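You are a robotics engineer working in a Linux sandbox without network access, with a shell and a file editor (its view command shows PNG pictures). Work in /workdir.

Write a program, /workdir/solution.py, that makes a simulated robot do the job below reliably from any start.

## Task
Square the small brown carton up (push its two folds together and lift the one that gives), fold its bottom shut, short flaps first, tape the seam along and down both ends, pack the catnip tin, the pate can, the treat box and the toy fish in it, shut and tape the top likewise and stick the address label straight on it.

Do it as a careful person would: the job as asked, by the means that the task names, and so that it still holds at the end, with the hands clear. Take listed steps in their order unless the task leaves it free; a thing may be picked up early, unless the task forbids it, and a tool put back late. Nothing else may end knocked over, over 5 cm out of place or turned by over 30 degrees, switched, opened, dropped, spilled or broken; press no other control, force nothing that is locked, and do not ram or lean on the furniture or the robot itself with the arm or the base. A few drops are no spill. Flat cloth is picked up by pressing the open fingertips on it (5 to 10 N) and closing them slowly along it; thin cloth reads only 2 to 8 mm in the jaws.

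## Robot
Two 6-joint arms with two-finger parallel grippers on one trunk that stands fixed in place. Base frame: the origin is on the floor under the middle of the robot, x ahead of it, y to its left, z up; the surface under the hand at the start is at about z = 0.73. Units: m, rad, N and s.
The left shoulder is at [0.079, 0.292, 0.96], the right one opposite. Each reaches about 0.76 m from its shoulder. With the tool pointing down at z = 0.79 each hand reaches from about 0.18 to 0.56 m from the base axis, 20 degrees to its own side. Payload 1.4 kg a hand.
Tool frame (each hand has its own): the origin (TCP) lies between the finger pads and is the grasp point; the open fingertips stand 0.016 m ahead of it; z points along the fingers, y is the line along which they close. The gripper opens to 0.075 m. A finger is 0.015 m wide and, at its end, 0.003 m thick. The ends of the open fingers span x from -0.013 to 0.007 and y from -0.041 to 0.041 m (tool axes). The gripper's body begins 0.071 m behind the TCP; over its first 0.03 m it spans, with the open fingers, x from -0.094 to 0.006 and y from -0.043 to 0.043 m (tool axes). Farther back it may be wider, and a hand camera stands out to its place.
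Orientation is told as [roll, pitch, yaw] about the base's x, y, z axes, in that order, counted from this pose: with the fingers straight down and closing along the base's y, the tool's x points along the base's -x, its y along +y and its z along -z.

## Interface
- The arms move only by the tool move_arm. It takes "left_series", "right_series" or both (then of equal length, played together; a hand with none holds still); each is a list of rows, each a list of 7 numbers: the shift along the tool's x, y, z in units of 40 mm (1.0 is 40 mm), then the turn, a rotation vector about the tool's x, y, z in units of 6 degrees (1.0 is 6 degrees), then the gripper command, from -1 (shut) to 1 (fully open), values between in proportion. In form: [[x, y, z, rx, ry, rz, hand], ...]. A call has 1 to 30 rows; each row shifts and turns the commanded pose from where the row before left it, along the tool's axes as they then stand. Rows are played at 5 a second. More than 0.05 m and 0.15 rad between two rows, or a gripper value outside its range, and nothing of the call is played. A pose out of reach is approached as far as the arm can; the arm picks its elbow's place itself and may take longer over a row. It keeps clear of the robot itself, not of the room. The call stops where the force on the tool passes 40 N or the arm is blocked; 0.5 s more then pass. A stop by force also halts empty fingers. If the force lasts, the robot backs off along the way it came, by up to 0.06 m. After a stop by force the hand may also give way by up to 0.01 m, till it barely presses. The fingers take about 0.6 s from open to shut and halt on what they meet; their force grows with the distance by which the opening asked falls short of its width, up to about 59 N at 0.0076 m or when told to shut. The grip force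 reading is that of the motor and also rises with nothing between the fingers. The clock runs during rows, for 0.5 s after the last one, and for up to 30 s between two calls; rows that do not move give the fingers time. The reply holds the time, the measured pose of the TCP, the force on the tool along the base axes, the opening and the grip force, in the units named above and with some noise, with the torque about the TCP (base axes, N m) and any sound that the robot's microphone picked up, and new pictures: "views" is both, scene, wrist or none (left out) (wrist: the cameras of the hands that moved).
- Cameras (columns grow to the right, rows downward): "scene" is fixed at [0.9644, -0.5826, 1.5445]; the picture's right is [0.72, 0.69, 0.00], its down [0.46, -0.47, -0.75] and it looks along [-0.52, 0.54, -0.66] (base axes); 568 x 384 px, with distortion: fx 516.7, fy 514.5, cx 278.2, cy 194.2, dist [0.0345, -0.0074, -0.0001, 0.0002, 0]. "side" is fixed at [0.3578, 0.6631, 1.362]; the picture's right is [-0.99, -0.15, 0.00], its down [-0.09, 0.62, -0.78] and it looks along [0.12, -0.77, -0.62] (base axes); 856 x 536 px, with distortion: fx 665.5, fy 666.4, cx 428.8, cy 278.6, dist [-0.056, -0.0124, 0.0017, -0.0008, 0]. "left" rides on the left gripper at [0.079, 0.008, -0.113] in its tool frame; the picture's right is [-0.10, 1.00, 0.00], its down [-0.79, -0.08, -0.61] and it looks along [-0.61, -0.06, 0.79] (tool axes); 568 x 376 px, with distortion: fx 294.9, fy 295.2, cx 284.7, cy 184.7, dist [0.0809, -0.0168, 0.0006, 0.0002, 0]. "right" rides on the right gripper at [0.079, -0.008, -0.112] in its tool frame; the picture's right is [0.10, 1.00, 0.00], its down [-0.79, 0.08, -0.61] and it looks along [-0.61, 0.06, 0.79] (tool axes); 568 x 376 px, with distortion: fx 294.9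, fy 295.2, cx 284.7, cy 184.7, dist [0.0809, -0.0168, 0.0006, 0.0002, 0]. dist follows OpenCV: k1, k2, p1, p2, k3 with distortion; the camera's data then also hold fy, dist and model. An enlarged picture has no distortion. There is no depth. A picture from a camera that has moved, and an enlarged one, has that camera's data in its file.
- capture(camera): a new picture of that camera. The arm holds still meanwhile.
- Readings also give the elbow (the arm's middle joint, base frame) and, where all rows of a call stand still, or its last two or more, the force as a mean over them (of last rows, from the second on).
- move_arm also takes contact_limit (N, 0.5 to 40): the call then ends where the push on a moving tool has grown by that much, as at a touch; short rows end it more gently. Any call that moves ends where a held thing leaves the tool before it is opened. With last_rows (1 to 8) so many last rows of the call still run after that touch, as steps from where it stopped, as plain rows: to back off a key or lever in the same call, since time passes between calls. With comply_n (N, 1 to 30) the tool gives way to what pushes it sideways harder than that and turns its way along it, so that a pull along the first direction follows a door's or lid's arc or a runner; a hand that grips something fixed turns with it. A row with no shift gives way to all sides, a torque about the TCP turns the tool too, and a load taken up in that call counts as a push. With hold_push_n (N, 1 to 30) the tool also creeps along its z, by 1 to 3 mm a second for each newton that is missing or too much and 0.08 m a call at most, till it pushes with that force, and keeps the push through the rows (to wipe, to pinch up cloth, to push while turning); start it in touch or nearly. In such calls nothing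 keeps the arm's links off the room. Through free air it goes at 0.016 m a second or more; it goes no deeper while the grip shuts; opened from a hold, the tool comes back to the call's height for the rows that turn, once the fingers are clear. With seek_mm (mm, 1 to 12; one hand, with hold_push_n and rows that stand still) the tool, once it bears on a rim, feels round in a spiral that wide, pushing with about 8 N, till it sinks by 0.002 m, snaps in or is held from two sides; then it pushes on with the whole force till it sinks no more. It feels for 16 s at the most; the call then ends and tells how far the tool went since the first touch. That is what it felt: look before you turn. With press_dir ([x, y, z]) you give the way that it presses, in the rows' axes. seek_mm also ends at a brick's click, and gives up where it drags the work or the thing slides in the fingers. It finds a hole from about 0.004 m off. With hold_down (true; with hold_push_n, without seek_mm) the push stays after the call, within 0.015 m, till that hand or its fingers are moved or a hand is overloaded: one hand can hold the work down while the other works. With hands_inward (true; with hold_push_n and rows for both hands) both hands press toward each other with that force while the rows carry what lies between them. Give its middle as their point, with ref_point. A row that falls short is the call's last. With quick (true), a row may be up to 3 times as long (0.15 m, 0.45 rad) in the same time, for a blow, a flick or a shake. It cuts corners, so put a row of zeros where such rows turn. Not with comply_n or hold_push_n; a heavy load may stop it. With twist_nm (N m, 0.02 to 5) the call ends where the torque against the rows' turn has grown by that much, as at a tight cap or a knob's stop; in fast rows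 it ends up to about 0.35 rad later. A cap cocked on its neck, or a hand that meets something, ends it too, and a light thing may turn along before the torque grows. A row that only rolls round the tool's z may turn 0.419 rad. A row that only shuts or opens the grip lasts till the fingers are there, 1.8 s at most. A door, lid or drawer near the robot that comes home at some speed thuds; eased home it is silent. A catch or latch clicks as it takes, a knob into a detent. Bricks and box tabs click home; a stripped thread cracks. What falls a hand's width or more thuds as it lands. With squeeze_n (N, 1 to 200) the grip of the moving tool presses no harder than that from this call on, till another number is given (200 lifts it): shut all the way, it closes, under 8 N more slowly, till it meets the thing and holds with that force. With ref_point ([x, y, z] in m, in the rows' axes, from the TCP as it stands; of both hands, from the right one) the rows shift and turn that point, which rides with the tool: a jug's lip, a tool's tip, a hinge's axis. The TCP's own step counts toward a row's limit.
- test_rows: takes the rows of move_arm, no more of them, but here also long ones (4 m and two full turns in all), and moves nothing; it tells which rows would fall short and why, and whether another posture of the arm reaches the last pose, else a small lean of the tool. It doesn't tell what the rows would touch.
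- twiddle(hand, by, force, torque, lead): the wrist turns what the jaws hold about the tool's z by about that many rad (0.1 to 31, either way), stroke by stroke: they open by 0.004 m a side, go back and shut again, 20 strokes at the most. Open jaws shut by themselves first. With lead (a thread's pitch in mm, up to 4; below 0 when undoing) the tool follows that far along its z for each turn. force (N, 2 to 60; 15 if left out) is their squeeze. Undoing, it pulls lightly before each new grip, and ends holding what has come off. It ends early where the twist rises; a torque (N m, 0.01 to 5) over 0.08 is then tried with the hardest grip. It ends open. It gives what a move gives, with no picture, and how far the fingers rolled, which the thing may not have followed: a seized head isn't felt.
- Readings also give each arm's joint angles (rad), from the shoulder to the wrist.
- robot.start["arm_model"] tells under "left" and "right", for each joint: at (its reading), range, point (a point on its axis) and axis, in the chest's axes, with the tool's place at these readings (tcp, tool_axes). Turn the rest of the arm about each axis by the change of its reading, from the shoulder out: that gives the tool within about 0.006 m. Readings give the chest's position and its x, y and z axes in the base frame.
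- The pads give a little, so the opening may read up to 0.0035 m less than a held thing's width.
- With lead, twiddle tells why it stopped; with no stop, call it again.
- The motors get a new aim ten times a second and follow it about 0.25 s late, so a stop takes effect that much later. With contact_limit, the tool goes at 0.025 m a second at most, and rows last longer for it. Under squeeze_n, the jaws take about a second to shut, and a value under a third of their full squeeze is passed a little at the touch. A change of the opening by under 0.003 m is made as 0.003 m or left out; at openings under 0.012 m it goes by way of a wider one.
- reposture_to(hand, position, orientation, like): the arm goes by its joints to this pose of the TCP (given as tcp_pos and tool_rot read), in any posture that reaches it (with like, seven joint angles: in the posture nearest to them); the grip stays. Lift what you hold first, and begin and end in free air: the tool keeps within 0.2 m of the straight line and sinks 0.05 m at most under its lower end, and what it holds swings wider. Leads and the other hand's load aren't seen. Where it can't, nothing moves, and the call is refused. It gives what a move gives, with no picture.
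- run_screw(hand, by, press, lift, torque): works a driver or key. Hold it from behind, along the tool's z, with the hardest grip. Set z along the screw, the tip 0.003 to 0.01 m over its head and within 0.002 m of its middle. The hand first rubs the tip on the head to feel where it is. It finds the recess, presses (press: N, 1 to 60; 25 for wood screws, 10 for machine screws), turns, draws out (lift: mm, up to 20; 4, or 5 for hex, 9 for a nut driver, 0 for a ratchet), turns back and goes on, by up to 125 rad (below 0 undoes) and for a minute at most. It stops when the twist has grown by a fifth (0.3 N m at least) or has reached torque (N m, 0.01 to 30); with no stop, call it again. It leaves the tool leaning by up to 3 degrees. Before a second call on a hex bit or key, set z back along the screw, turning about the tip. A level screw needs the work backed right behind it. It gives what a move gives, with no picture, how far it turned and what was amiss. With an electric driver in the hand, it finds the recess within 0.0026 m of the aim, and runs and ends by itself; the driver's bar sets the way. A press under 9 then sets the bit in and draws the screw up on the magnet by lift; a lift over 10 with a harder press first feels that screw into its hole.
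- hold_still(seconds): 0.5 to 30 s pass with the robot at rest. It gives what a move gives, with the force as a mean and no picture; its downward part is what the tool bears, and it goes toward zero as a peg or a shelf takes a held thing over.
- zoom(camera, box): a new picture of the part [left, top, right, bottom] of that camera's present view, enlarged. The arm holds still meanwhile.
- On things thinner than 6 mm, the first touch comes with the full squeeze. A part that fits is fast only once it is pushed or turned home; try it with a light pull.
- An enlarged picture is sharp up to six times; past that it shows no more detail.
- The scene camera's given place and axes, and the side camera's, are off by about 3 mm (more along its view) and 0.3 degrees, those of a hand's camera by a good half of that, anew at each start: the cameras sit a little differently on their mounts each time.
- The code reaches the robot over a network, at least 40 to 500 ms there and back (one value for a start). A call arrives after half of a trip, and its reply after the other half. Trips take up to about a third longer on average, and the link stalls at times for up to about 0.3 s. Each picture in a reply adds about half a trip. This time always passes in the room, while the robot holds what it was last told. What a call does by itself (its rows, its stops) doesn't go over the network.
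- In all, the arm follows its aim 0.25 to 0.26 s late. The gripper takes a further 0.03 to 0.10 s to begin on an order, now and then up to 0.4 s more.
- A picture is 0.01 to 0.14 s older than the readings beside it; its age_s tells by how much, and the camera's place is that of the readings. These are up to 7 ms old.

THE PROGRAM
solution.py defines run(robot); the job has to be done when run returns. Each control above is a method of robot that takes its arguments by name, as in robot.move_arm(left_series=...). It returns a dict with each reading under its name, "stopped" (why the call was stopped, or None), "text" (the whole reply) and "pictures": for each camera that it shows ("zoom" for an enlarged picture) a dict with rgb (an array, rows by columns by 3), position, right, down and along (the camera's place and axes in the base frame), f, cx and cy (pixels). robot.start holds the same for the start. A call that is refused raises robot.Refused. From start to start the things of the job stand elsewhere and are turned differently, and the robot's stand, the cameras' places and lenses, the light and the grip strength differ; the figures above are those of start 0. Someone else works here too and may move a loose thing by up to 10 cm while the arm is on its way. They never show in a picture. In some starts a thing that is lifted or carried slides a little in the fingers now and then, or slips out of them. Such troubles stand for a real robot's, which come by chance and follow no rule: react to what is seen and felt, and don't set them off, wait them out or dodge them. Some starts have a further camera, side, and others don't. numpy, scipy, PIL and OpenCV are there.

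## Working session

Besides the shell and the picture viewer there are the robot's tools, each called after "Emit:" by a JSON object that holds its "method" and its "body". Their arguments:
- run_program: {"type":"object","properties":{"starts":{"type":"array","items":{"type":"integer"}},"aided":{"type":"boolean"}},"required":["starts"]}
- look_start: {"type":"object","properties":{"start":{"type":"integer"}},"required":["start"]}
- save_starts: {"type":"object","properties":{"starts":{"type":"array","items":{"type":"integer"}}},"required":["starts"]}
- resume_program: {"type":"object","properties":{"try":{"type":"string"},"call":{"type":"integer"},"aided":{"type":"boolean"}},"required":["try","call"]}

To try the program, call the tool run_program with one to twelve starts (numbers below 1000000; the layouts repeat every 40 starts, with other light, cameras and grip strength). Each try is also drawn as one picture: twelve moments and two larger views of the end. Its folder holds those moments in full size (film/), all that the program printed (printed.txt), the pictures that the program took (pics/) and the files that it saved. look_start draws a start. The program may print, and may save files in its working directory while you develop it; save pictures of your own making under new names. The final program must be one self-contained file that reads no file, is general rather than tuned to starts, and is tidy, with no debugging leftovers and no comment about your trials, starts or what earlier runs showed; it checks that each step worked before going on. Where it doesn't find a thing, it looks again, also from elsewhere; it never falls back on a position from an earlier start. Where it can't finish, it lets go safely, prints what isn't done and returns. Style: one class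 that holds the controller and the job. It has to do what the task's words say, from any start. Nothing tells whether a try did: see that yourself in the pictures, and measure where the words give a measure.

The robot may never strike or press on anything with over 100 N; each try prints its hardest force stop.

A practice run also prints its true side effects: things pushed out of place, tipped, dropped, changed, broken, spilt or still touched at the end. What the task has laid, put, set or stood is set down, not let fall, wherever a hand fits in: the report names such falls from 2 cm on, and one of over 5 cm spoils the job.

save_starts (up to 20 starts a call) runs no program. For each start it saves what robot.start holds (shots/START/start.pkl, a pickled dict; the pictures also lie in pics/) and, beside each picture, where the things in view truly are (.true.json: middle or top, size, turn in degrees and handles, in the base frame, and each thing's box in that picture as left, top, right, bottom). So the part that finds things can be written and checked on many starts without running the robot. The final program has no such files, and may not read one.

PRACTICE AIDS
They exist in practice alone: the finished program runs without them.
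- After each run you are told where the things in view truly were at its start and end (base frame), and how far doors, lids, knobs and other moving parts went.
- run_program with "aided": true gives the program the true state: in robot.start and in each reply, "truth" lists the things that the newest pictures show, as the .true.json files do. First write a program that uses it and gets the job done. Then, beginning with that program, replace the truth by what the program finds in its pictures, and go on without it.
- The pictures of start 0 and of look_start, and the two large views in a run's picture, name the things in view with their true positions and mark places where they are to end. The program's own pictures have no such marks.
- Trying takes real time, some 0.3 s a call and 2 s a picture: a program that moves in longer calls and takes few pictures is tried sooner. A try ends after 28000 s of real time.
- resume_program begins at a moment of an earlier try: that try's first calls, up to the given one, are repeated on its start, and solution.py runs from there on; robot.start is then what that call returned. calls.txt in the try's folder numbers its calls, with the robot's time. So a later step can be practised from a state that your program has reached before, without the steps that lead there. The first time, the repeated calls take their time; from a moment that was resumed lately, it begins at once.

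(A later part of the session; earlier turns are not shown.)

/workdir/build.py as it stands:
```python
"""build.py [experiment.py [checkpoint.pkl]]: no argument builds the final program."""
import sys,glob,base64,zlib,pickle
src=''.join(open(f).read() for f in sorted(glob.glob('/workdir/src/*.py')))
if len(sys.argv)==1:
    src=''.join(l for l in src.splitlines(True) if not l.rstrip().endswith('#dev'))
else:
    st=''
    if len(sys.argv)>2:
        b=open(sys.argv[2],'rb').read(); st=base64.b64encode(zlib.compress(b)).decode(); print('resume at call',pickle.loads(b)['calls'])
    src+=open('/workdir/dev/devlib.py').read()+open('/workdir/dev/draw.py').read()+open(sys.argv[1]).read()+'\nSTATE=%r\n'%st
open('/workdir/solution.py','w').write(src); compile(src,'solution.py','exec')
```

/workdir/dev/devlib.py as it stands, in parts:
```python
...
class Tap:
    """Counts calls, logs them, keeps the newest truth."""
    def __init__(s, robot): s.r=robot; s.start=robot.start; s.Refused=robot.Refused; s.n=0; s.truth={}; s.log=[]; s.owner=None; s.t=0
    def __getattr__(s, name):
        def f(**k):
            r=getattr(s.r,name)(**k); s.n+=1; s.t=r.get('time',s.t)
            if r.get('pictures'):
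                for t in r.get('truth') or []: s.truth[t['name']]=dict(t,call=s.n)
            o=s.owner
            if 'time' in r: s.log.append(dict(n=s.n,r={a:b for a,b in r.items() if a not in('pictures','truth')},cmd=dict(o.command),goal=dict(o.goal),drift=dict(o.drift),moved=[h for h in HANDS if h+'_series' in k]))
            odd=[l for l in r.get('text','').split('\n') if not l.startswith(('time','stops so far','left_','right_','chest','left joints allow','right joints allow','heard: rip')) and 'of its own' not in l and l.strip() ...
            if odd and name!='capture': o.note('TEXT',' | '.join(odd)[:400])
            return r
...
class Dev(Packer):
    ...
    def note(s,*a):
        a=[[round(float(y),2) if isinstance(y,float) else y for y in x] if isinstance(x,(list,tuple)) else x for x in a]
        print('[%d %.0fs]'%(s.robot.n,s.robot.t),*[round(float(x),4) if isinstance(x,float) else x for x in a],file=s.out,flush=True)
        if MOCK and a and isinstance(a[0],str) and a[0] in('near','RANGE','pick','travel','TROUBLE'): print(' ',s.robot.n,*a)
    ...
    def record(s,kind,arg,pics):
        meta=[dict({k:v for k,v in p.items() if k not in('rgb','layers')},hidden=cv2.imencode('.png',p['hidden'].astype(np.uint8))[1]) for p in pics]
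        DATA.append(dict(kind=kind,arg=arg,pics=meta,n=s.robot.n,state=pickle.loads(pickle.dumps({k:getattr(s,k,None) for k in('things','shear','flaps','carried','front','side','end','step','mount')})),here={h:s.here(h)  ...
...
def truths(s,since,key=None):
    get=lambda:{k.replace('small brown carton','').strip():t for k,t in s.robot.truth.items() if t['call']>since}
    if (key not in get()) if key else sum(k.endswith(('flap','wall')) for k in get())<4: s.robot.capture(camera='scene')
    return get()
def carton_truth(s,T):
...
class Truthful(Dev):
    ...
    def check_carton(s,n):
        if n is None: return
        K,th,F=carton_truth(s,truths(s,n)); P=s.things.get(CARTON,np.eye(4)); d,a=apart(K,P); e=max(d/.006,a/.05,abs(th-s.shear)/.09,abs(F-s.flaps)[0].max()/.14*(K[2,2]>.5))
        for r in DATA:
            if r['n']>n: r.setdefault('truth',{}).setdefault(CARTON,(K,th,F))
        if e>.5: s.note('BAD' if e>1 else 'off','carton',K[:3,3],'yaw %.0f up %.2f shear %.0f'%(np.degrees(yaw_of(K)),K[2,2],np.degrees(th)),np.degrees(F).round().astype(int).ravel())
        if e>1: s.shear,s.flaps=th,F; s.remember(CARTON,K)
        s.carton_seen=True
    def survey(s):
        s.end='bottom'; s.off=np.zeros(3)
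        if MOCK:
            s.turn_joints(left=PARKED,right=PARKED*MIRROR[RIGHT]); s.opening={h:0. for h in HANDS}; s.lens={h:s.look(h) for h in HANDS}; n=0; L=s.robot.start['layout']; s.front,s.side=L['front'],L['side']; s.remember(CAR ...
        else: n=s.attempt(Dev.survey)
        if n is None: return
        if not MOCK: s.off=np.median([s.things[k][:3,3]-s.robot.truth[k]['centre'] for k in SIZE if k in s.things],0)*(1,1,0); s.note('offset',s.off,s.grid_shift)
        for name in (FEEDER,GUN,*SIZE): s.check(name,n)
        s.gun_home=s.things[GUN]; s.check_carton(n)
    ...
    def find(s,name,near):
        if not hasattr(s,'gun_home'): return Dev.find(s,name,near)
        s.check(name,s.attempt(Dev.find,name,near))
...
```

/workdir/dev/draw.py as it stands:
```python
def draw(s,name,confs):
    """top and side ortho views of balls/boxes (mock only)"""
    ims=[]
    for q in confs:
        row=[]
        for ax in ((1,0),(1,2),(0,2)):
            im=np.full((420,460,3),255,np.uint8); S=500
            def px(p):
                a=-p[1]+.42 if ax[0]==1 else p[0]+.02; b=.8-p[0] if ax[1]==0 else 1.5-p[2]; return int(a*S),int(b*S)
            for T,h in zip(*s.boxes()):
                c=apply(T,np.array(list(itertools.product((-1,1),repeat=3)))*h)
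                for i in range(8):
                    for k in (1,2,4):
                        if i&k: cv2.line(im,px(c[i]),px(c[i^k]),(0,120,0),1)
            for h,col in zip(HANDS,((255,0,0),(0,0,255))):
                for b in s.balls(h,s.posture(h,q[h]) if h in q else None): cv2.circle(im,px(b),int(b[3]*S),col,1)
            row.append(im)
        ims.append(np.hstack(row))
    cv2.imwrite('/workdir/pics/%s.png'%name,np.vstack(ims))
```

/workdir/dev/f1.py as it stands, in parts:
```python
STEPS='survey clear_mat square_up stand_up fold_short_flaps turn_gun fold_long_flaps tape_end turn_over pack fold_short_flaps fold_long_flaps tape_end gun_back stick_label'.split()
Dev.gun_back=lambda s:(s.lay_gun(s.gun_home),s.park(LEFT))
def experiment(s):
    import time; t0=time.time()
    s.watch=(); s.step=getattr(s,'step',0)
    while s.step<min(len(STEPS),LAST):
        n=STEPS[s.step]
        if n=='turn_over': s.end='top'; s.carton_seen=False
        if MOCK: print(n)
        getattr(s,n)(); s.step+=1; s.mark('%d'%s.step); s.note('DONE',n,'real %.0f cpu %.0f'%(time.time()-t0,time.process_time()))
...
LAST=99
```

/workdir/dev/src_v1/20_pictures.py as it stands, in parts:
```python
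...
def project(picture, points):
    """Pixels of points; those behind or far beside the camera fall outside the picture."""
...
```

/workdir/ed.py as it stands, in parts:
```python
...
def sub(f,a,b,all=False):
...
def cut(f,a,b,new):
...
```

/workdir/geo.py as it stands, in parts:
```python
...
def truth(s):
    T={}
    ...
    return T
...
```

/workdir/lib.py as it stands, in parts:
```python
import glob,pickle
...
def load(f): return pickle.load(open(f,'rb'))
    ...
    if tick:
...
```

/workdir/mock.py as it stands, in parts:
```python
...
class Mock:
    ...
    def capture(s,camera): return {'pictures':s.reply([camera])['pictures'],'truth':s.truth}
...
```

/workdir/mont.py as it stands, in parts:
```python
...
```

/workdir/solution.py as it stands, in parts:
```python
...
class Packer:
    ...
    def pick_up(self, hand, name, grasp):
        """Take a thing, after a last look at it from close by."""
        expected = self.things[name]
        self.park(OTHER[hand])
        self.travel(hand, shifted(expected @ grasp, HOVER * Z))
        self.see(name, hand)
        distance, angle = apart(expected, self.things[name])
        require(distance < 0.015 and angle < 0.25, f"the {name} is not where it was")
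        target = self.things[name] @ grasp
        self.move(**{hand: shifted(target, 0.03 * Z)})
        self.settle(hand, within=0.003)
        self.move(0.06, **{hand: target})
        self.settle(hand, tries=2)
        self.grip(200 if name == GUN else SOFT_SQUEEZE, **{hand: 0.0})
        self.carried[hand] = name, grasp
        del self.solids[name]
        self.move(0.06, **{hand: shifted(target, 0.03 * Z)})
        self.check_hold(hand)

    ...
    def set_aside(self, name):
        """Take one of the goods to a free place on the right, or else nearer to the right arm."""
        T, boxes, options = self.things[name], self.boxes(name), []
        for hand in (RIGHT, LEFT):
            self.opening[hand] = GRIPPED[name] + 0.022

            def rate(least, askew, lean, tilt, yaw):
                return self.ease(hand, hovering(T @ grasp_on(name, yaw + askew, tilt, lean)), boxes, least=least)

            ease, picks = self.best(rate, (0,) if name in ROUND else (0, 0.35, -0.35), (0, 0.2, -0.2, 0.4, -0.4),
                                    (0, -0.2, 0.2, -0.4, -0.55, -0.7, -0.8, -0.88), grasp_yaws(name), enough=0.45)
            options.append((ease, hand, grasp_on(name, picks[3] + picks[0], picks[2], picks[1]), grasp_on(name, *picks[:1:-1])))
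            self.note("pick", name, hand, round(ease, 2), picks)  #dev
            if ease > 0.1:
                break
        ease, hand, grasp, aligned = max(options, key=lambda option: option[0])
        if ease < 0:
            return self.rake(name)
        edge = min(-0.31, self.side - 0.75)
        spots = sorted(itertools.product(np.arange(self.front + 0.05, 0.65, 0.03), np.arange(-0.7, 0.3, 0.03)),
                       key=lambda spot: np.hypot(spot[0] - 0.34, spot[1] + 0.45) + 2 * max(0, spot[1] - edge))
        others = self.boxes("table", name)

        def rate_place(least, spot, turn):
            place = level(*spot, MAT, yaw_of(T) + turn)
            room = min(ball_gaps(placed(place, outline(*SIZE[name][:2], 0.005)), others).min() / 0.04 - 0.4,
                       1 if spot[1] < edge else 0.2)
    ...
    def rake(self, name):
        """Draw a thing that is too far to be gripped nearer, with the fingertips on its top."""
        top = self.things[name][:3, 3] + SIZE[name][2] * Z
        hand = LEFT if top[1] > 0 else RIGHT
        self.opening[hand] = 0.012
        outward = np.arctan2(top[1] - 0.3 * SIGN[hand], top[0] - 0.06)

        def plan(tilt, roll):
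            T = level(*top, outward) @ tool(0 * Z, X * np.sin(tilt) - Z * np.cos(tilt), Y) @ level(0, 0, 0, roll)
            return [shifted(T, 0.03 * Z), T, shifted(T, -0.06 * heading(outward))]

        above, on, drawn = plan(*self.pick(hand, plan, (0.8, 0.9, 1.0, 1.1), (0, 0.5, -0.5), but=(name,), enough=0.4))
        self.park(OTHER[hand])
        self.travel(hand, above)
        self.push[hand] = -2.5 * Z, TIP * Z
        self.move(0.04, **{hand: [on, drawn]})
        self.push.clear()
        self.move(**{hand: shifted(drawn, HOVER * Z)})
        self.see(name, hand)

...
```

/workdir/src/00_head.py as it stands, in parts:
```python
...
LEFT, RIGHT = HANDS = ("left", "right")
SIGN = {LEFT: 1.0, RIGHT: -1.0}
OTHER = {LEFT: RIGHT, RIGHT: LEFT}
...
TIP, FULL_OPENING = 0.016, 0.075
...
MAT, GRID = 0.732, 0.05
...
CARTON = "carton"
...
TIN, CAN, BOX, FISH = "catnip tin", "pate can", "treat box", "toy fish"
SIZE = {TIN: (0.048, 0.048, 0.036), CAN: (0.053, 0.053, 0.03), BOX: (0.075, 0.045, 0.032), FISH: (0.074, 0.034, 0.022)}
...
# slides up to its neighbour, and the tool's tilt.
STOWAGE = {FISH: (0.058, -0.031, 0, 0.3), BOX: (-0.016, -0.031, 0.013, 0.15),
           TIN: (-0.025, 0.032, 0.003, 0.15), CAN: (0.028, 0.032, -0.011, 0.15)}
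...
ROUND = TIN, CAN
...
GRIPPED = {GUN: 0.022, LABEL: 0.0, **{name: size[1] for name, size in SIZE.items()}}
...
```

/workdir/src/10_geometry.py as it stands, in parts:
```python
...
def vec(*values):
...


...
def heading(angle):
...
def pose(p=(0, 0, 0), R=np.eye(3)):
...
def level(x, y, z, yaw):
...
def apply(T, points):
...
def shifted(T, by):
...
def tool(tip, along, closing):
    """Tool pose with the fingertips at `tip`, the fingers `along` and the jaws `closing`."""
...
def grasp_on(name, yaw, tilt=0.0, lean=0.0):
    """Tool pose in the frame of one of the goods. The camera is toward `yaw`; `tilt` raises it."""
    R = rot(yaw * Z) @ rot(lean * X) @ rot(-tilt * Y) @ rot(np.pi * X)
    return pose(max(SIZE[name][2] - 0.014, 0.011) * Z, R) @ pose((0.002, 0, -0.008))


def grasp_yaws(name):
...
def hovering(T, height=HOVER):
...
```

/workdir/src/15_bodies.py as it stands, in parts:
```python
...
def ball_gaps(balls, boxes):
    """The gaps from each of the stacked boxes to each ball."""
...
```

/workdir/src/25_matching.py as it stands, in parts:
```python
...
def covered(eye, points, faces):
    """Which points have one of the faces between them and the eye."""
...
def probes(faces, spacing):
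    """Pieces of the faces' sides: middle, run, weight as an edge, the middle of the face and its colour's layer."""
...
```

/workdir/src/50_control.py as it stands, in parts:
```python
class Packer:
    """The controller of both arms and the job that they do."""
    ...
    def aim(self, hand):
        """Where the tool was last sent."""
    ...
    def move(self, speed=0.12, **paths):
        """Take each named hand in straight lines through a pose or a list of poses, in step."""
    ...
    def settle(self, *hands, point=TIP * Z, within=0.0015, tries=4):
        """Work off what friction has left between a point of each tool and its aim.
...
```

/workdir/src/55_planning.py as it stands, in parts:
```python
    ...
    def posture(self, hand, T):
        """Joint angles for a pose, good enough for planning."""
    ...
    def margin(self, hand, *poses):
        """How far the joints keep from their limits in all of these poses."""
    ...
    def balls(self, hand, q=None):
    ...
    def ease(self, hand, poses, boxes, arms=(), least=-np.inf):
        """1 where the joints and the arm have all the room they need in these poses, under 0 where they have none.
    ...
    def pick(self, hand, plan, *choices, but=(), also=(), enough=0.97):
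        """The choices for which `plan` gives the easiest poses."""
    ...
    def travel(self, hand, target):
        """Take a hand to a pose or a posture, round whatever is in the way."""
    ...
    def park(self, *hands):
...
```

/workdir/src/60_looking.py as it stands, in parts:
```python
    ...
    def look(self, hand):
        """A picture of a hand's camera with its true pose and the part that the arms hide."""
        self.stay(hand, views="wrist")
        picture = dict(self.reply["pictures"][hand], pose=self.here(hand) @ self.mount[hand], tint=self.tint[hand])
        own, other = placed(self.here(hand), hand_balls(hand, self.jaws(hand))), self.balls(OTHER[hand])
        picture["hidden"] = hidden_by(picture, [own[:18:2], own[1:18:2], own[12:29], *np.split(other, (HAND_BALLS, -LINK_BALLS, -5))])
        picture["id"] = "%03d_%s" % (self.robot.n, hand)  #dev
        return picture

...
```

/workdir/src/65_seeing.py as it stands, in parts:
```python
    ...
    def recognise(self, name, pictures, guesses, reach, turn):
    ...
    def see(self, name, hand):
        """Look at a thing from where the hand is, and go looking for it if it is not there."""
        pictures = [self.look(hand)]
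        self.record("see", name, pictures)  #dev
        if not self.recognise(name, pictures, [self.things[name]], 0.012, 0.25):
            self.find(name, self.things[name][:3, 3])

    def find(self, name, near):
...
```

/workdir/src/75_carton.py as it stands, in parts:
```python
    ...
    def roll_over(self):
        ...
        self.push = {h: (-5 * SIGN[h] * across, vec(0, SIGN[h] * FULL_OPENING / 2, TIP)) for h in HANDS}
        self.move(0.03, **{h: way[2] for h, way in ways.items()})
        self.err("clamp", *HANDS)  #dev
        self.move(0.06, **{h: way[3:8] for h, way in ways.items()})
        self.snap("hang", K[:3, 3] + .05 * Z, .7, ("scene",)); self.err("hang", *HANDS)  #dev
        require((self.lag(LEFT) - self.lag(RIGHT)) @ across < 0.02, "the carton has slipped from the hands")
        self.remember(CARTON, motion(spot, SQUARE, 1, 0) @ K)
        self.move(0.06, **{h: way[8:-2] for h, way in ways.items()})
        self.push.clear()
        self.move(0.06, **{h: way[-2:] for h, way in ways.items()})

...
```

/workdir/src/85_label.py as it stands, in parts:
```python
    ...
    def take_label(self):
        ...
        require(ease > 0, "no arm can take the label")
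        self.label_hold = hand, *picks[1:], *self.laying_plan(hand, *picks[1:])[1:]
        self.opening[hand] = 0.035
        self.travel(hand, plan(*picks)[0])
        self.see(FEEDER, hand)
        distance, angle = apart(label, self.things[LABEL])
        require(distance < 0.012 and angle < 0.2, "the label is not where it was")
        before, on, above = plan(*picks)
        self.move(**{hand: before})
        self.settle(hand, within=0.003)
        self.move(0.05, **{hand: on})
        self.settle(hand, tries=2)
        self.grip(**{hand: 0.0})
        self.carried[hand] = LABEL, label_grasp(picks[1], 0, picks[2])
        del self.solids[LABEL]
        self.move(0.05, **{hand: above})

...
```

```bash
cd /workdir; grep -H -E "pick (catnip|pate|treat|toy)" /tmp/mock_*.txt | awk -F'[][]' '{split($2,a,","); if (a[1]!=0 || a[2]!=0 || a[3]<-0.6) print}' | sed 's/.tmp.mock_//; s/.txt: *[0-9]* pick//' | cut -c1-70 | paste - - 
```

```text
0 toy fish right 0.69 [0, 0.4, 0.2, 0.0]	10 treat box right -2.48 [-0.35, 0.4, -0.8, 0.0]
10 treat box left 0.67 [0, -0.4, -0.7, 3.14]	11 toy fish right 0.47 [0, 0.2, -0.4, 0.0]
12 treat box right 0.58 [0, 0.4, 0, 0.0]	18 toy fish right 1 [0, 0.2, -0.2, 3.14]
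19 toy fish right 0.29 [-0.35, 0.4, -0.8, 3.14]	22 toy fish right 0.47 [0, 0.4, 0, 3.14]
26 toy fish right 0.54 [0, 0, -0.8, 0.0]	30 treat box right 0.72 [0, 0, -0.8, 3.14]
35 catnip tin right 0.69 [0, 0.4, -0.88, 3.84]	38 treat box right 0.74 [-0.35, 0, -0.8, 3.14]
39 catnip tin right 0.19 [0, -0.2, -0.88, 3.14]	6 treat box right 0.49 [0, 0.4, 0, 3.14]
7 catnip tin right 0.76 [0, 0, -0.8, 2.44]	8 toy fish right 0.56 [0.35, 0, -0.55, 0.0]
8 treat box right -4.3 [-0.35, 0.4, -0.88, 0.0]	8 treat box left -3.8 [0.35, -0.4, -0.88, 3.14]
8 treat box right -4.3 [-0.35, 0.4, -0.88, 0.0]	8 treat box left -3.8 [0.35, -0.4, -0.88, 3.14]
8 treat box right -4.3 [-0.35, 0.4, -0.88, 0.0]	8 treat box left -3.8 [0.35, -0.4, -0.88, 3.14]
8 treat box right -4.3 [-0.35, 0.4, -0.88, 0.0]	8 treat box left -3.8 [0.35, -0.4, -0.88, 3.14]
8 treat box right -4.3 [-0.35, 0.4, -0.88, 0.0]	8 treat box left -3.8 [0.35, -0.4, -0.88, 3.14]
8 treat box right -4.3 [-0.35, 0.4, -0.88, 0.0]	8 treat box left -3.8 [0.35, -0.4, -0.88, 3.14]
```

```bash
cd /workdir; grep -n "def packer" -A6 w/maps.py; cat > w/far2.py <<'E'
from lib import *
ck=load('runs/062_start8/ck_1.pkl'); s=Packer.__new__(Packer); s.__dict__.update(ck); s.opening[RIGHT]=0
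boxes=s.boxes(*SIZE); out=.36
for tilt in (.8,.9,1.,1.1,1.2):
    o=[]
    for roll in (0,.3,.6,.9,1.2):
        best=0
        for r in np.arange(.66,.8,.003):
            T=level(*(vec(.06,-.3,MAT+.024)+r*heading(out)),out)@tool(0*Z,X*np.sin(tilt)-Z*np.cos(tilt),Y)@level(0,0,0,roll)
            if s.margin(RIGHT,T)>0: best=r; g=ball_gaps(s.balls(RIGHT,s.posture(RIGHT,T)),boxes)[0,12:].min()
        o.append('%.3f/%d'%(best,g*1000))
    print(tilt,*o)
E
./r w/far2.py
```

```text
3:def packer(f):
4-    s=Packer.__new__(Packer); s.__dict__.update(load(f)); s.note=lambda *a:None; return s
5-def show(cols,xs,ys):
6-    print('      '+'   '.join(n.ljust(len(ys)) for n in cols))
7-    for x in xs[::-1]: print('%.2f  '%x+'   '.join(''.join('.' if (e:=f(x,y))<0 else str(min(9,int(e*10))) for y in ys[::-1]) for f in cols.values()))
8-if __name__=='__main__':
9-  for n in sys.argv[1:]:
0.8 0.681/41 0.681/42 0.684/49 0.690/54 0.696/49
0.9 0.699/24 0.702/25 0.705/33 0.708/45 0.714/39
1.0 0.717/7 0.717/8 0.720/16 0.723/30 0.729/29
1.1 0.732/-9 0.732/-8 0.735/0 0.738/14 0.741/19
1.2 0.744/-26 0.744/-25 0.744/-16 0.747/0 0.747/9
```

```bash
cd /workdir; cat ed.py; cat > /tmp/e.py <<'E'
from ed import *
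sub('10','''    return pose(max(SIZE[name][2] - 0.014, 0.011) * Z, R) @ pose((0.002, 0, -0.008))''','''    return pose((0.005 * (name == FISH), 0, max(SIZE[name][2] - 0.014, 0.011)), R) @ pose((0.002, 0, -0.008))''')
sub('00','FISH: (0.058, -0.031, 0, 0.3)','FISH: (0.053, -0.031, 0, 0.3)')
sub('65','''        pictures = [self.look(hand)]
        self.record("see", name, pictures)  #dev
        if not self.recognise(name, pictures, [self.things[name]], 0.012, 0.25):
            self.find(name, self.things[name][:3, 3])
''','''        pictures, opening = [self.look(hand)], self.opening[hand]
        self.record("see", name, pictures)  #dev
        if not self.recognise(name, pictures, [self.things[name]], 0.012, 0.25):
            self.find(name, self.things[name][:3, 3])
            self.park(OTHER[hand])
            self.opening[hand] = opening
''')
sub('70','''        self.move(**{hand: shifted(target, 0.03 * Z)})
        self.settle(hand, within=0.003)''','''        self.travel(hand, shifted(target, 0.035 * Z))
        self.settle(hand, within=0.003)''')
sub('85','''        self.move(**{hand: before})''','''        self.travel(hand, before)''')
cut('70','''        T, boxes, options = self.things[name], self.boxes(name), []''','''        edge = min(-0.31''','''        T, boxes = self.things[name], self.boxes(name)
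        self.opening = dict.fromkeys(HANDS, GRIPPED[name] + 0.022)

        def rate(least, hand, askew, lean, tilt, yaw):
            quality = 1 - 0.4 * (hand == LEFT) - 0.4 * abs(askew) - 0.8 * abs(lean) - 0.15 * abs(tilt)
            poses = hovering(T @ grasp_on(name, yaw + askew, tilt, lean))
            return quality * min(1, self.ease(hand, poses, boxes, least=0.45 * max(least, 0)) / 0.45)

        ease, (hand, askew, lean, tilt, yaw) = self.best(
            rate, (RIGHT, LEFT), (0,) if name in ROUND else (0, 0.35, -0.35), (0, 0.2, -0.2, 0.35, -0.35)[:5 if name == FISH else 3],
            (0, -0.2, 0.2, -0.4, -0.55, -0.7, -0.8, -0.88), grasp_yaws(name), enough=0.88)
        self.note("pick", name, hand, round(ease, 2), [askew, lean, tilt, yaw])  #dev
        if ease < 0.1:
            return self.rake(name)
        grasp, aligned = grasp_on(name, yaw + askew, tilt, lean), grasp_on(name, yaw, tilt)
''')
cut('70','''        """Draw a thing that is too far''','''        self.push.clear()
        self.move(**{hand: shifted(drawn''','''        """Draw a thing that cannot be gripped nearer, with the fingertips over its far edge."""
        T = self.things[name]
        hand = LEFT if T[1, 3] > 0 else RIGHT
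        self.opening[hand] = 0.0
        outward = np.arctan2(T[1, 3] - 0.3 * SIGN[hand], T[0, 3] - 0.06)
        top = apply(T, vec(-0.018 * (name == BOX) * np.sign(T[:3, 0] @ heading(outward)), 0, SIZE[name][2] - 0.008))

        def plan(beyond, tilt, roll):
            on = level(*top, outward) @ tool(beyond * X, X * np.sin(tilt) - Z * np.cos(tilt), Y) @ level(0, 0, 0, roll)
            return [shifted(on, 0.03 * Z), on, shifted(on, -0.1 * heading(outward))]

        above, on, drawn = plan(*self.pick(hand, plan, (0.045, 0.035, 0.028, 0.02, 0.01, 0), (0.6, 0.8, 0.9, 1.0, 1.1),
                                           (0, 0.75, -0.75), but=(name,), enough=0.15))
        self.park(OTHER[hand])
        self.travel(hand, above)
        self.settle(hand, within=0.003)
        self.push[hand] = -3 * Z, TIP * Z
        self.move(0.04, **{hand: on})
        self.move(0.04, **{hand: drawn})
''')
sub('60','''picture["id"] = "%03d_%s" % (self.robot.n, hand)''','''picture["id"] = hand, self.robot.shots[hand]''')
D='/workdir/dev/devlib.py'
sub(D,'s.owner=None; s.t=0','s.owner=None; s.t=0; s.shots=dict.fromkeys(HANDS,0); s.cartons={}')
sub(D,'''s.truth[t['name']]=dict(t,call=s.n)
''','''s.truth[t['name']]=dict(t,call=s.n)
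                for h in HANDS: s.shots[h]+=h in r['pictures']
                C={t['name'].replace('small brown carton','').strip():t for t in r.get('truth') or []}
                if sum(k.endswith(('flap','wall')) for k in C)>=4: s.cartons,s.carton_call=C,s.n
''')
sub(D,'''        K,th,F=carton_truth(s,truths(s,n)); P=''','''        if not MOCK and s.robot.carton_call<getattr(s,'touched',0): return s.note('no truth')
        K,th,F=carton_truth(s,truths(s,n) if MOCK else s.robot.cartons); P=''')
sub(D,'''    def survey(s):
        s.end=''','''    def park(s,*hands):
        for h in hands:
            if not MOCK and 'truth' in s.robot.start and CARTON in s.things and np.linalg.norm(s.aim(h)[:3,3]-s.things[CARTON][:3,3])<.33 and s.step>1:
                s.touched=s.robot.n-4; s.robot.capture(camera='scene')
            Dev.park(s,h)
    def survey(s):
        s.end=''')
E
./r /tmp/e.py; cat >> lib.py <<'E'
def records(run,kind=None):
    """perception records of a run with their pictures"""
    d='/workdir/runs/'+run; F={h:sorted(glob.glob(d+'/pics/*_%s.png'%h),key=lambda f:int(f.split('/')[-1].split('_')[0])) for h in HANDS}
    D=[r for r in load(d+'/data.pkl') if kind is None or r['kind'] in kind.split()]
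    for r in D:
        r['run']=run
        for p in r['pics']: p['rgb']=cv2.imread(F[p['id'][0]][p['id'][1]])[:,:,::-1].copy(); p['hidden']=cv2.imdecode(p['hidden'],0)>0
    return D
def drawn(p,sets,at=None,r=90,size=360):
    """crop round `at` with sets of faces drawn"""
    c=project(p,np.vstack([f[0] for f in sets[0]]).mean(0) if at is None else at); k=size/(2*r); M=np.array([[k,0,size/2-k*c[0]],[0,k,size/2-k*c[1]]])
    im=p['rgb'][:,:,::-1].copy(); im[p['hidden']]//=2; im=cv2.warpAffine(im,M,(size,size),flags=cv2.INTER_CUBIC)
    for faces,col in zip(sets,((255,0,255),(0,255,0),(255,255,0))):
        if not faces: continue
        P=probes(faces,.006)[0]
        for uv in project(p,P[~covered(p['pose'][:3,3],P,faces)]): cv2.circle(im,tuple(np.clip(M@np.r_[uv,1],-9,999).round().astype(int)),0,col,-1)
    return im
E
sed -n 1,40p mock.py | cut -c1-220; cat mockall.sh
```

```text
"""from ed import *: sub(file, old, new), cut(file, from_text, to_text, new)"""
import glob
def F(f): return f if '/' in f else glob.glob('/workdir/src/%s*.py'%f)[0]
def sub(f,a,b,all=False):
    f=F(f); s=open(f).read(); assert s.count(a)==1 or (all and a in s),(f,s.count(a),a); open(f,'w').write(s.replace(a,b))
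def cut(f,a,b,new):
    f=F(f); s=open(f).read(); i=s.index(a); j=s.index(b,i+1) if b else len(s); open(f,'w').write(s[:i]+new+s[j:])
"""Kinematic stand-in for smoke tests: python3 mock.py [start]"""
import sys,os,runpy,copy
from kin import *
import geo
class Mock:
    class Refused(Exception): pass
    def __init__(s,n):
        s.start=geo.start(n); L=geo.pickle.load(open('/workdir/w/layouts.pkl','rb'))[n]; s.start['layout']=L; s.truth=list(L['truth'].values()); s.start['truth']=s.truth
        s.T={h:read_pose(s.start,h) for h in SIDES}; s.g={h:1 for h in SIDES}; s.t=0; s.n=0
    def reply(s,pics=()):
        s.n+=1
        r={'stopped':None,'text':'','time':s.t,'truth':s.truth,'pictures':{c:dict(s.start['pictures'][c if c!='zoom' else 'scene']) for c in pics}}
        for h in SIDES:
            T=s.T[h]; q=ik(h,T); g=SIGN[h]
            r.update({h+'_tcp_pos':T[:3,3].tolist(),h+'_tool_rot':Rotation.from_matrix(T[:3,:3]@DOWN).as_euler('xyz').tolist(),h+'_contact_force':[0,0,0],h+'_torque':[0,0,0],h+'_opening':(s.g[h]+1)*.0375,h+'_grasp_force'
        return r
    def move_arm(s,left_series=None,right_series=None,views=None,**k):
        if left_series and right_series: assert len(left_series)==len(right_series)
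        for h,S in zip(SIDES,(left_series,right_series)):
            if S is None: continue
            assert 1<=len(S)<=30; worst=9
            for r in S:
                r=np.array(r); m=3 if k.get('quick') else 1
                assert np.linalg.norm(r[:3])*.04<=.05*m and np.linalg.norm(r[3:6])*np.radians(6)<=.15*m and abs(r[6])<=1,r
                s.T[h]=s.T[h]@pose(r[:3]*.04,rot(r[3:6]*np.radians(6))); s.g[h]=r[6]
                q=ik(h,s.T[h])
                if margin(q)<worst: worst,wq,wp=margin(q),q,s.T[h][:3,3]
            if worst<0: print('  mock: call',s.n+1,h,'out of range',wq.round(2),wp.round(3))
        s.t+=len(left_series or right_series)*.2+.7
        return s.reply([h for h,S in zip(SIDES,(left_series,right_series)) if S and views in('wrist','both')]+(['scene'] if views in('scene','both') else []))
    def reposture_to(s,hand,position,orientation,**k): s.T[hand]=pose(position,Rotation.from_euler("xyz",orientation).as_matrix()@DOWN); return s.reply()
    def hold_still(s,seconds): s.t+=seconds; return s.reply()
    def capture(s,camera): return {'pictures':s.reply([camera])['pictures'],'truth':s.truth}
    def zoom(s,camera,box): return {'pictures':s.reply(['zoom'])['pictures'],'truth':s.truth}
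if __name__=='__main__':
    m=Mock(int(sys.argv[1]) if len(sys.argv)>1 else 0); d='/tmp/mock'+''.join(sys.argv[1:2]); os.makedirs(d,exist_ok=True); os.chdir(d)
    G=runpy.run_path('/workdir/solution.py'); G.get('Packer',Mock).fit_arms=lambda s,x: setattr(s,'grid_shift',np.zeros(3))
    if G.get('STATE'): m.T=G['pickle'].loads(G['zlib'].decompress(G['base64'].b64decode(G['STATE'])))['command']
    G['run'](m); print('mock ok',m.n,'calls',round(m.t),'s')
#!/bin/sh
# mockall.sh layouts...: problems of the kinematic smoke test
echo "$@" | tr ' ' '\n' | OMP_NUM_THREADS=1 OPENBLAS_NUM_THREADS=1 xargs -P2 -I{} sh -c 'timeout 250 python3 -u mock.py {} > /tmp/mock_{}.txt 2>&1'
for n in "$@"; do awk -v n=$n '/^[a-z_]+$/{s=$0} /TROUBLE|RANGE|near|room -/{ $1=""; if(!seen[$0]++ && c[s]++<2) print n, s, $0} /^mock ok/{ok=1} END{if(!ok) print n, s, "unfinished"}' /tmp/mock_$n.txt; done | sed 's/np.float64//g; s/ require <.*//' | cut -c1-130
```

```bash
cd /workdir; python3 build.py dev/f1.py; sh mockall.sh 8 10 19 26 39 6 12 35 0 | grep -v stick_label; for n in 8 10 19 26 39 6 12 35 0; do grep -H -E -A1 "pick (catnip|pate|treat|toy)" /tmp/mock_$n.txt | grep -v -E "pick spot|^--| (1|1.0|0.9[0-9]*) \[" | head -4| sed 's/.tmp.mock_//; s/.txt. *[0-9]* pick//' | cut -c1-70; done
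```

```text
8 toy fish right 0.89 [0, 0, -0.7, 0.0]
8 treat box left -1.78 [0.35, -0.2, -0.88, 3.14]
8 right 0.22 [0.04, 1.1, -0.75]
8 treat box left -1.78 [0.35, -0.2, -0.88, 3.14]
10 treat box left 0.18 [0.35, -0.2, -0.8, 3.14]
19 toy fish right 0.3 [-0.35, 0.2, -0.7, 3.14]
26 pate can right 0.89 [0, 0, 0, 3.84]
39 catnip tin left 0.52 [0, 0, -0.55, 2.79]
6 treat box right 0.64 [-0.35, 0, -0.8, 3.14]
12 treat box right 0.76 [0.35, 0, -0.7, 3.14]
35 catnip tin left 0.48 [0, 0, -0.8, 2.44]
0 toy fish right 0.74 [0.35, 0, -0.8, 3.14]
```

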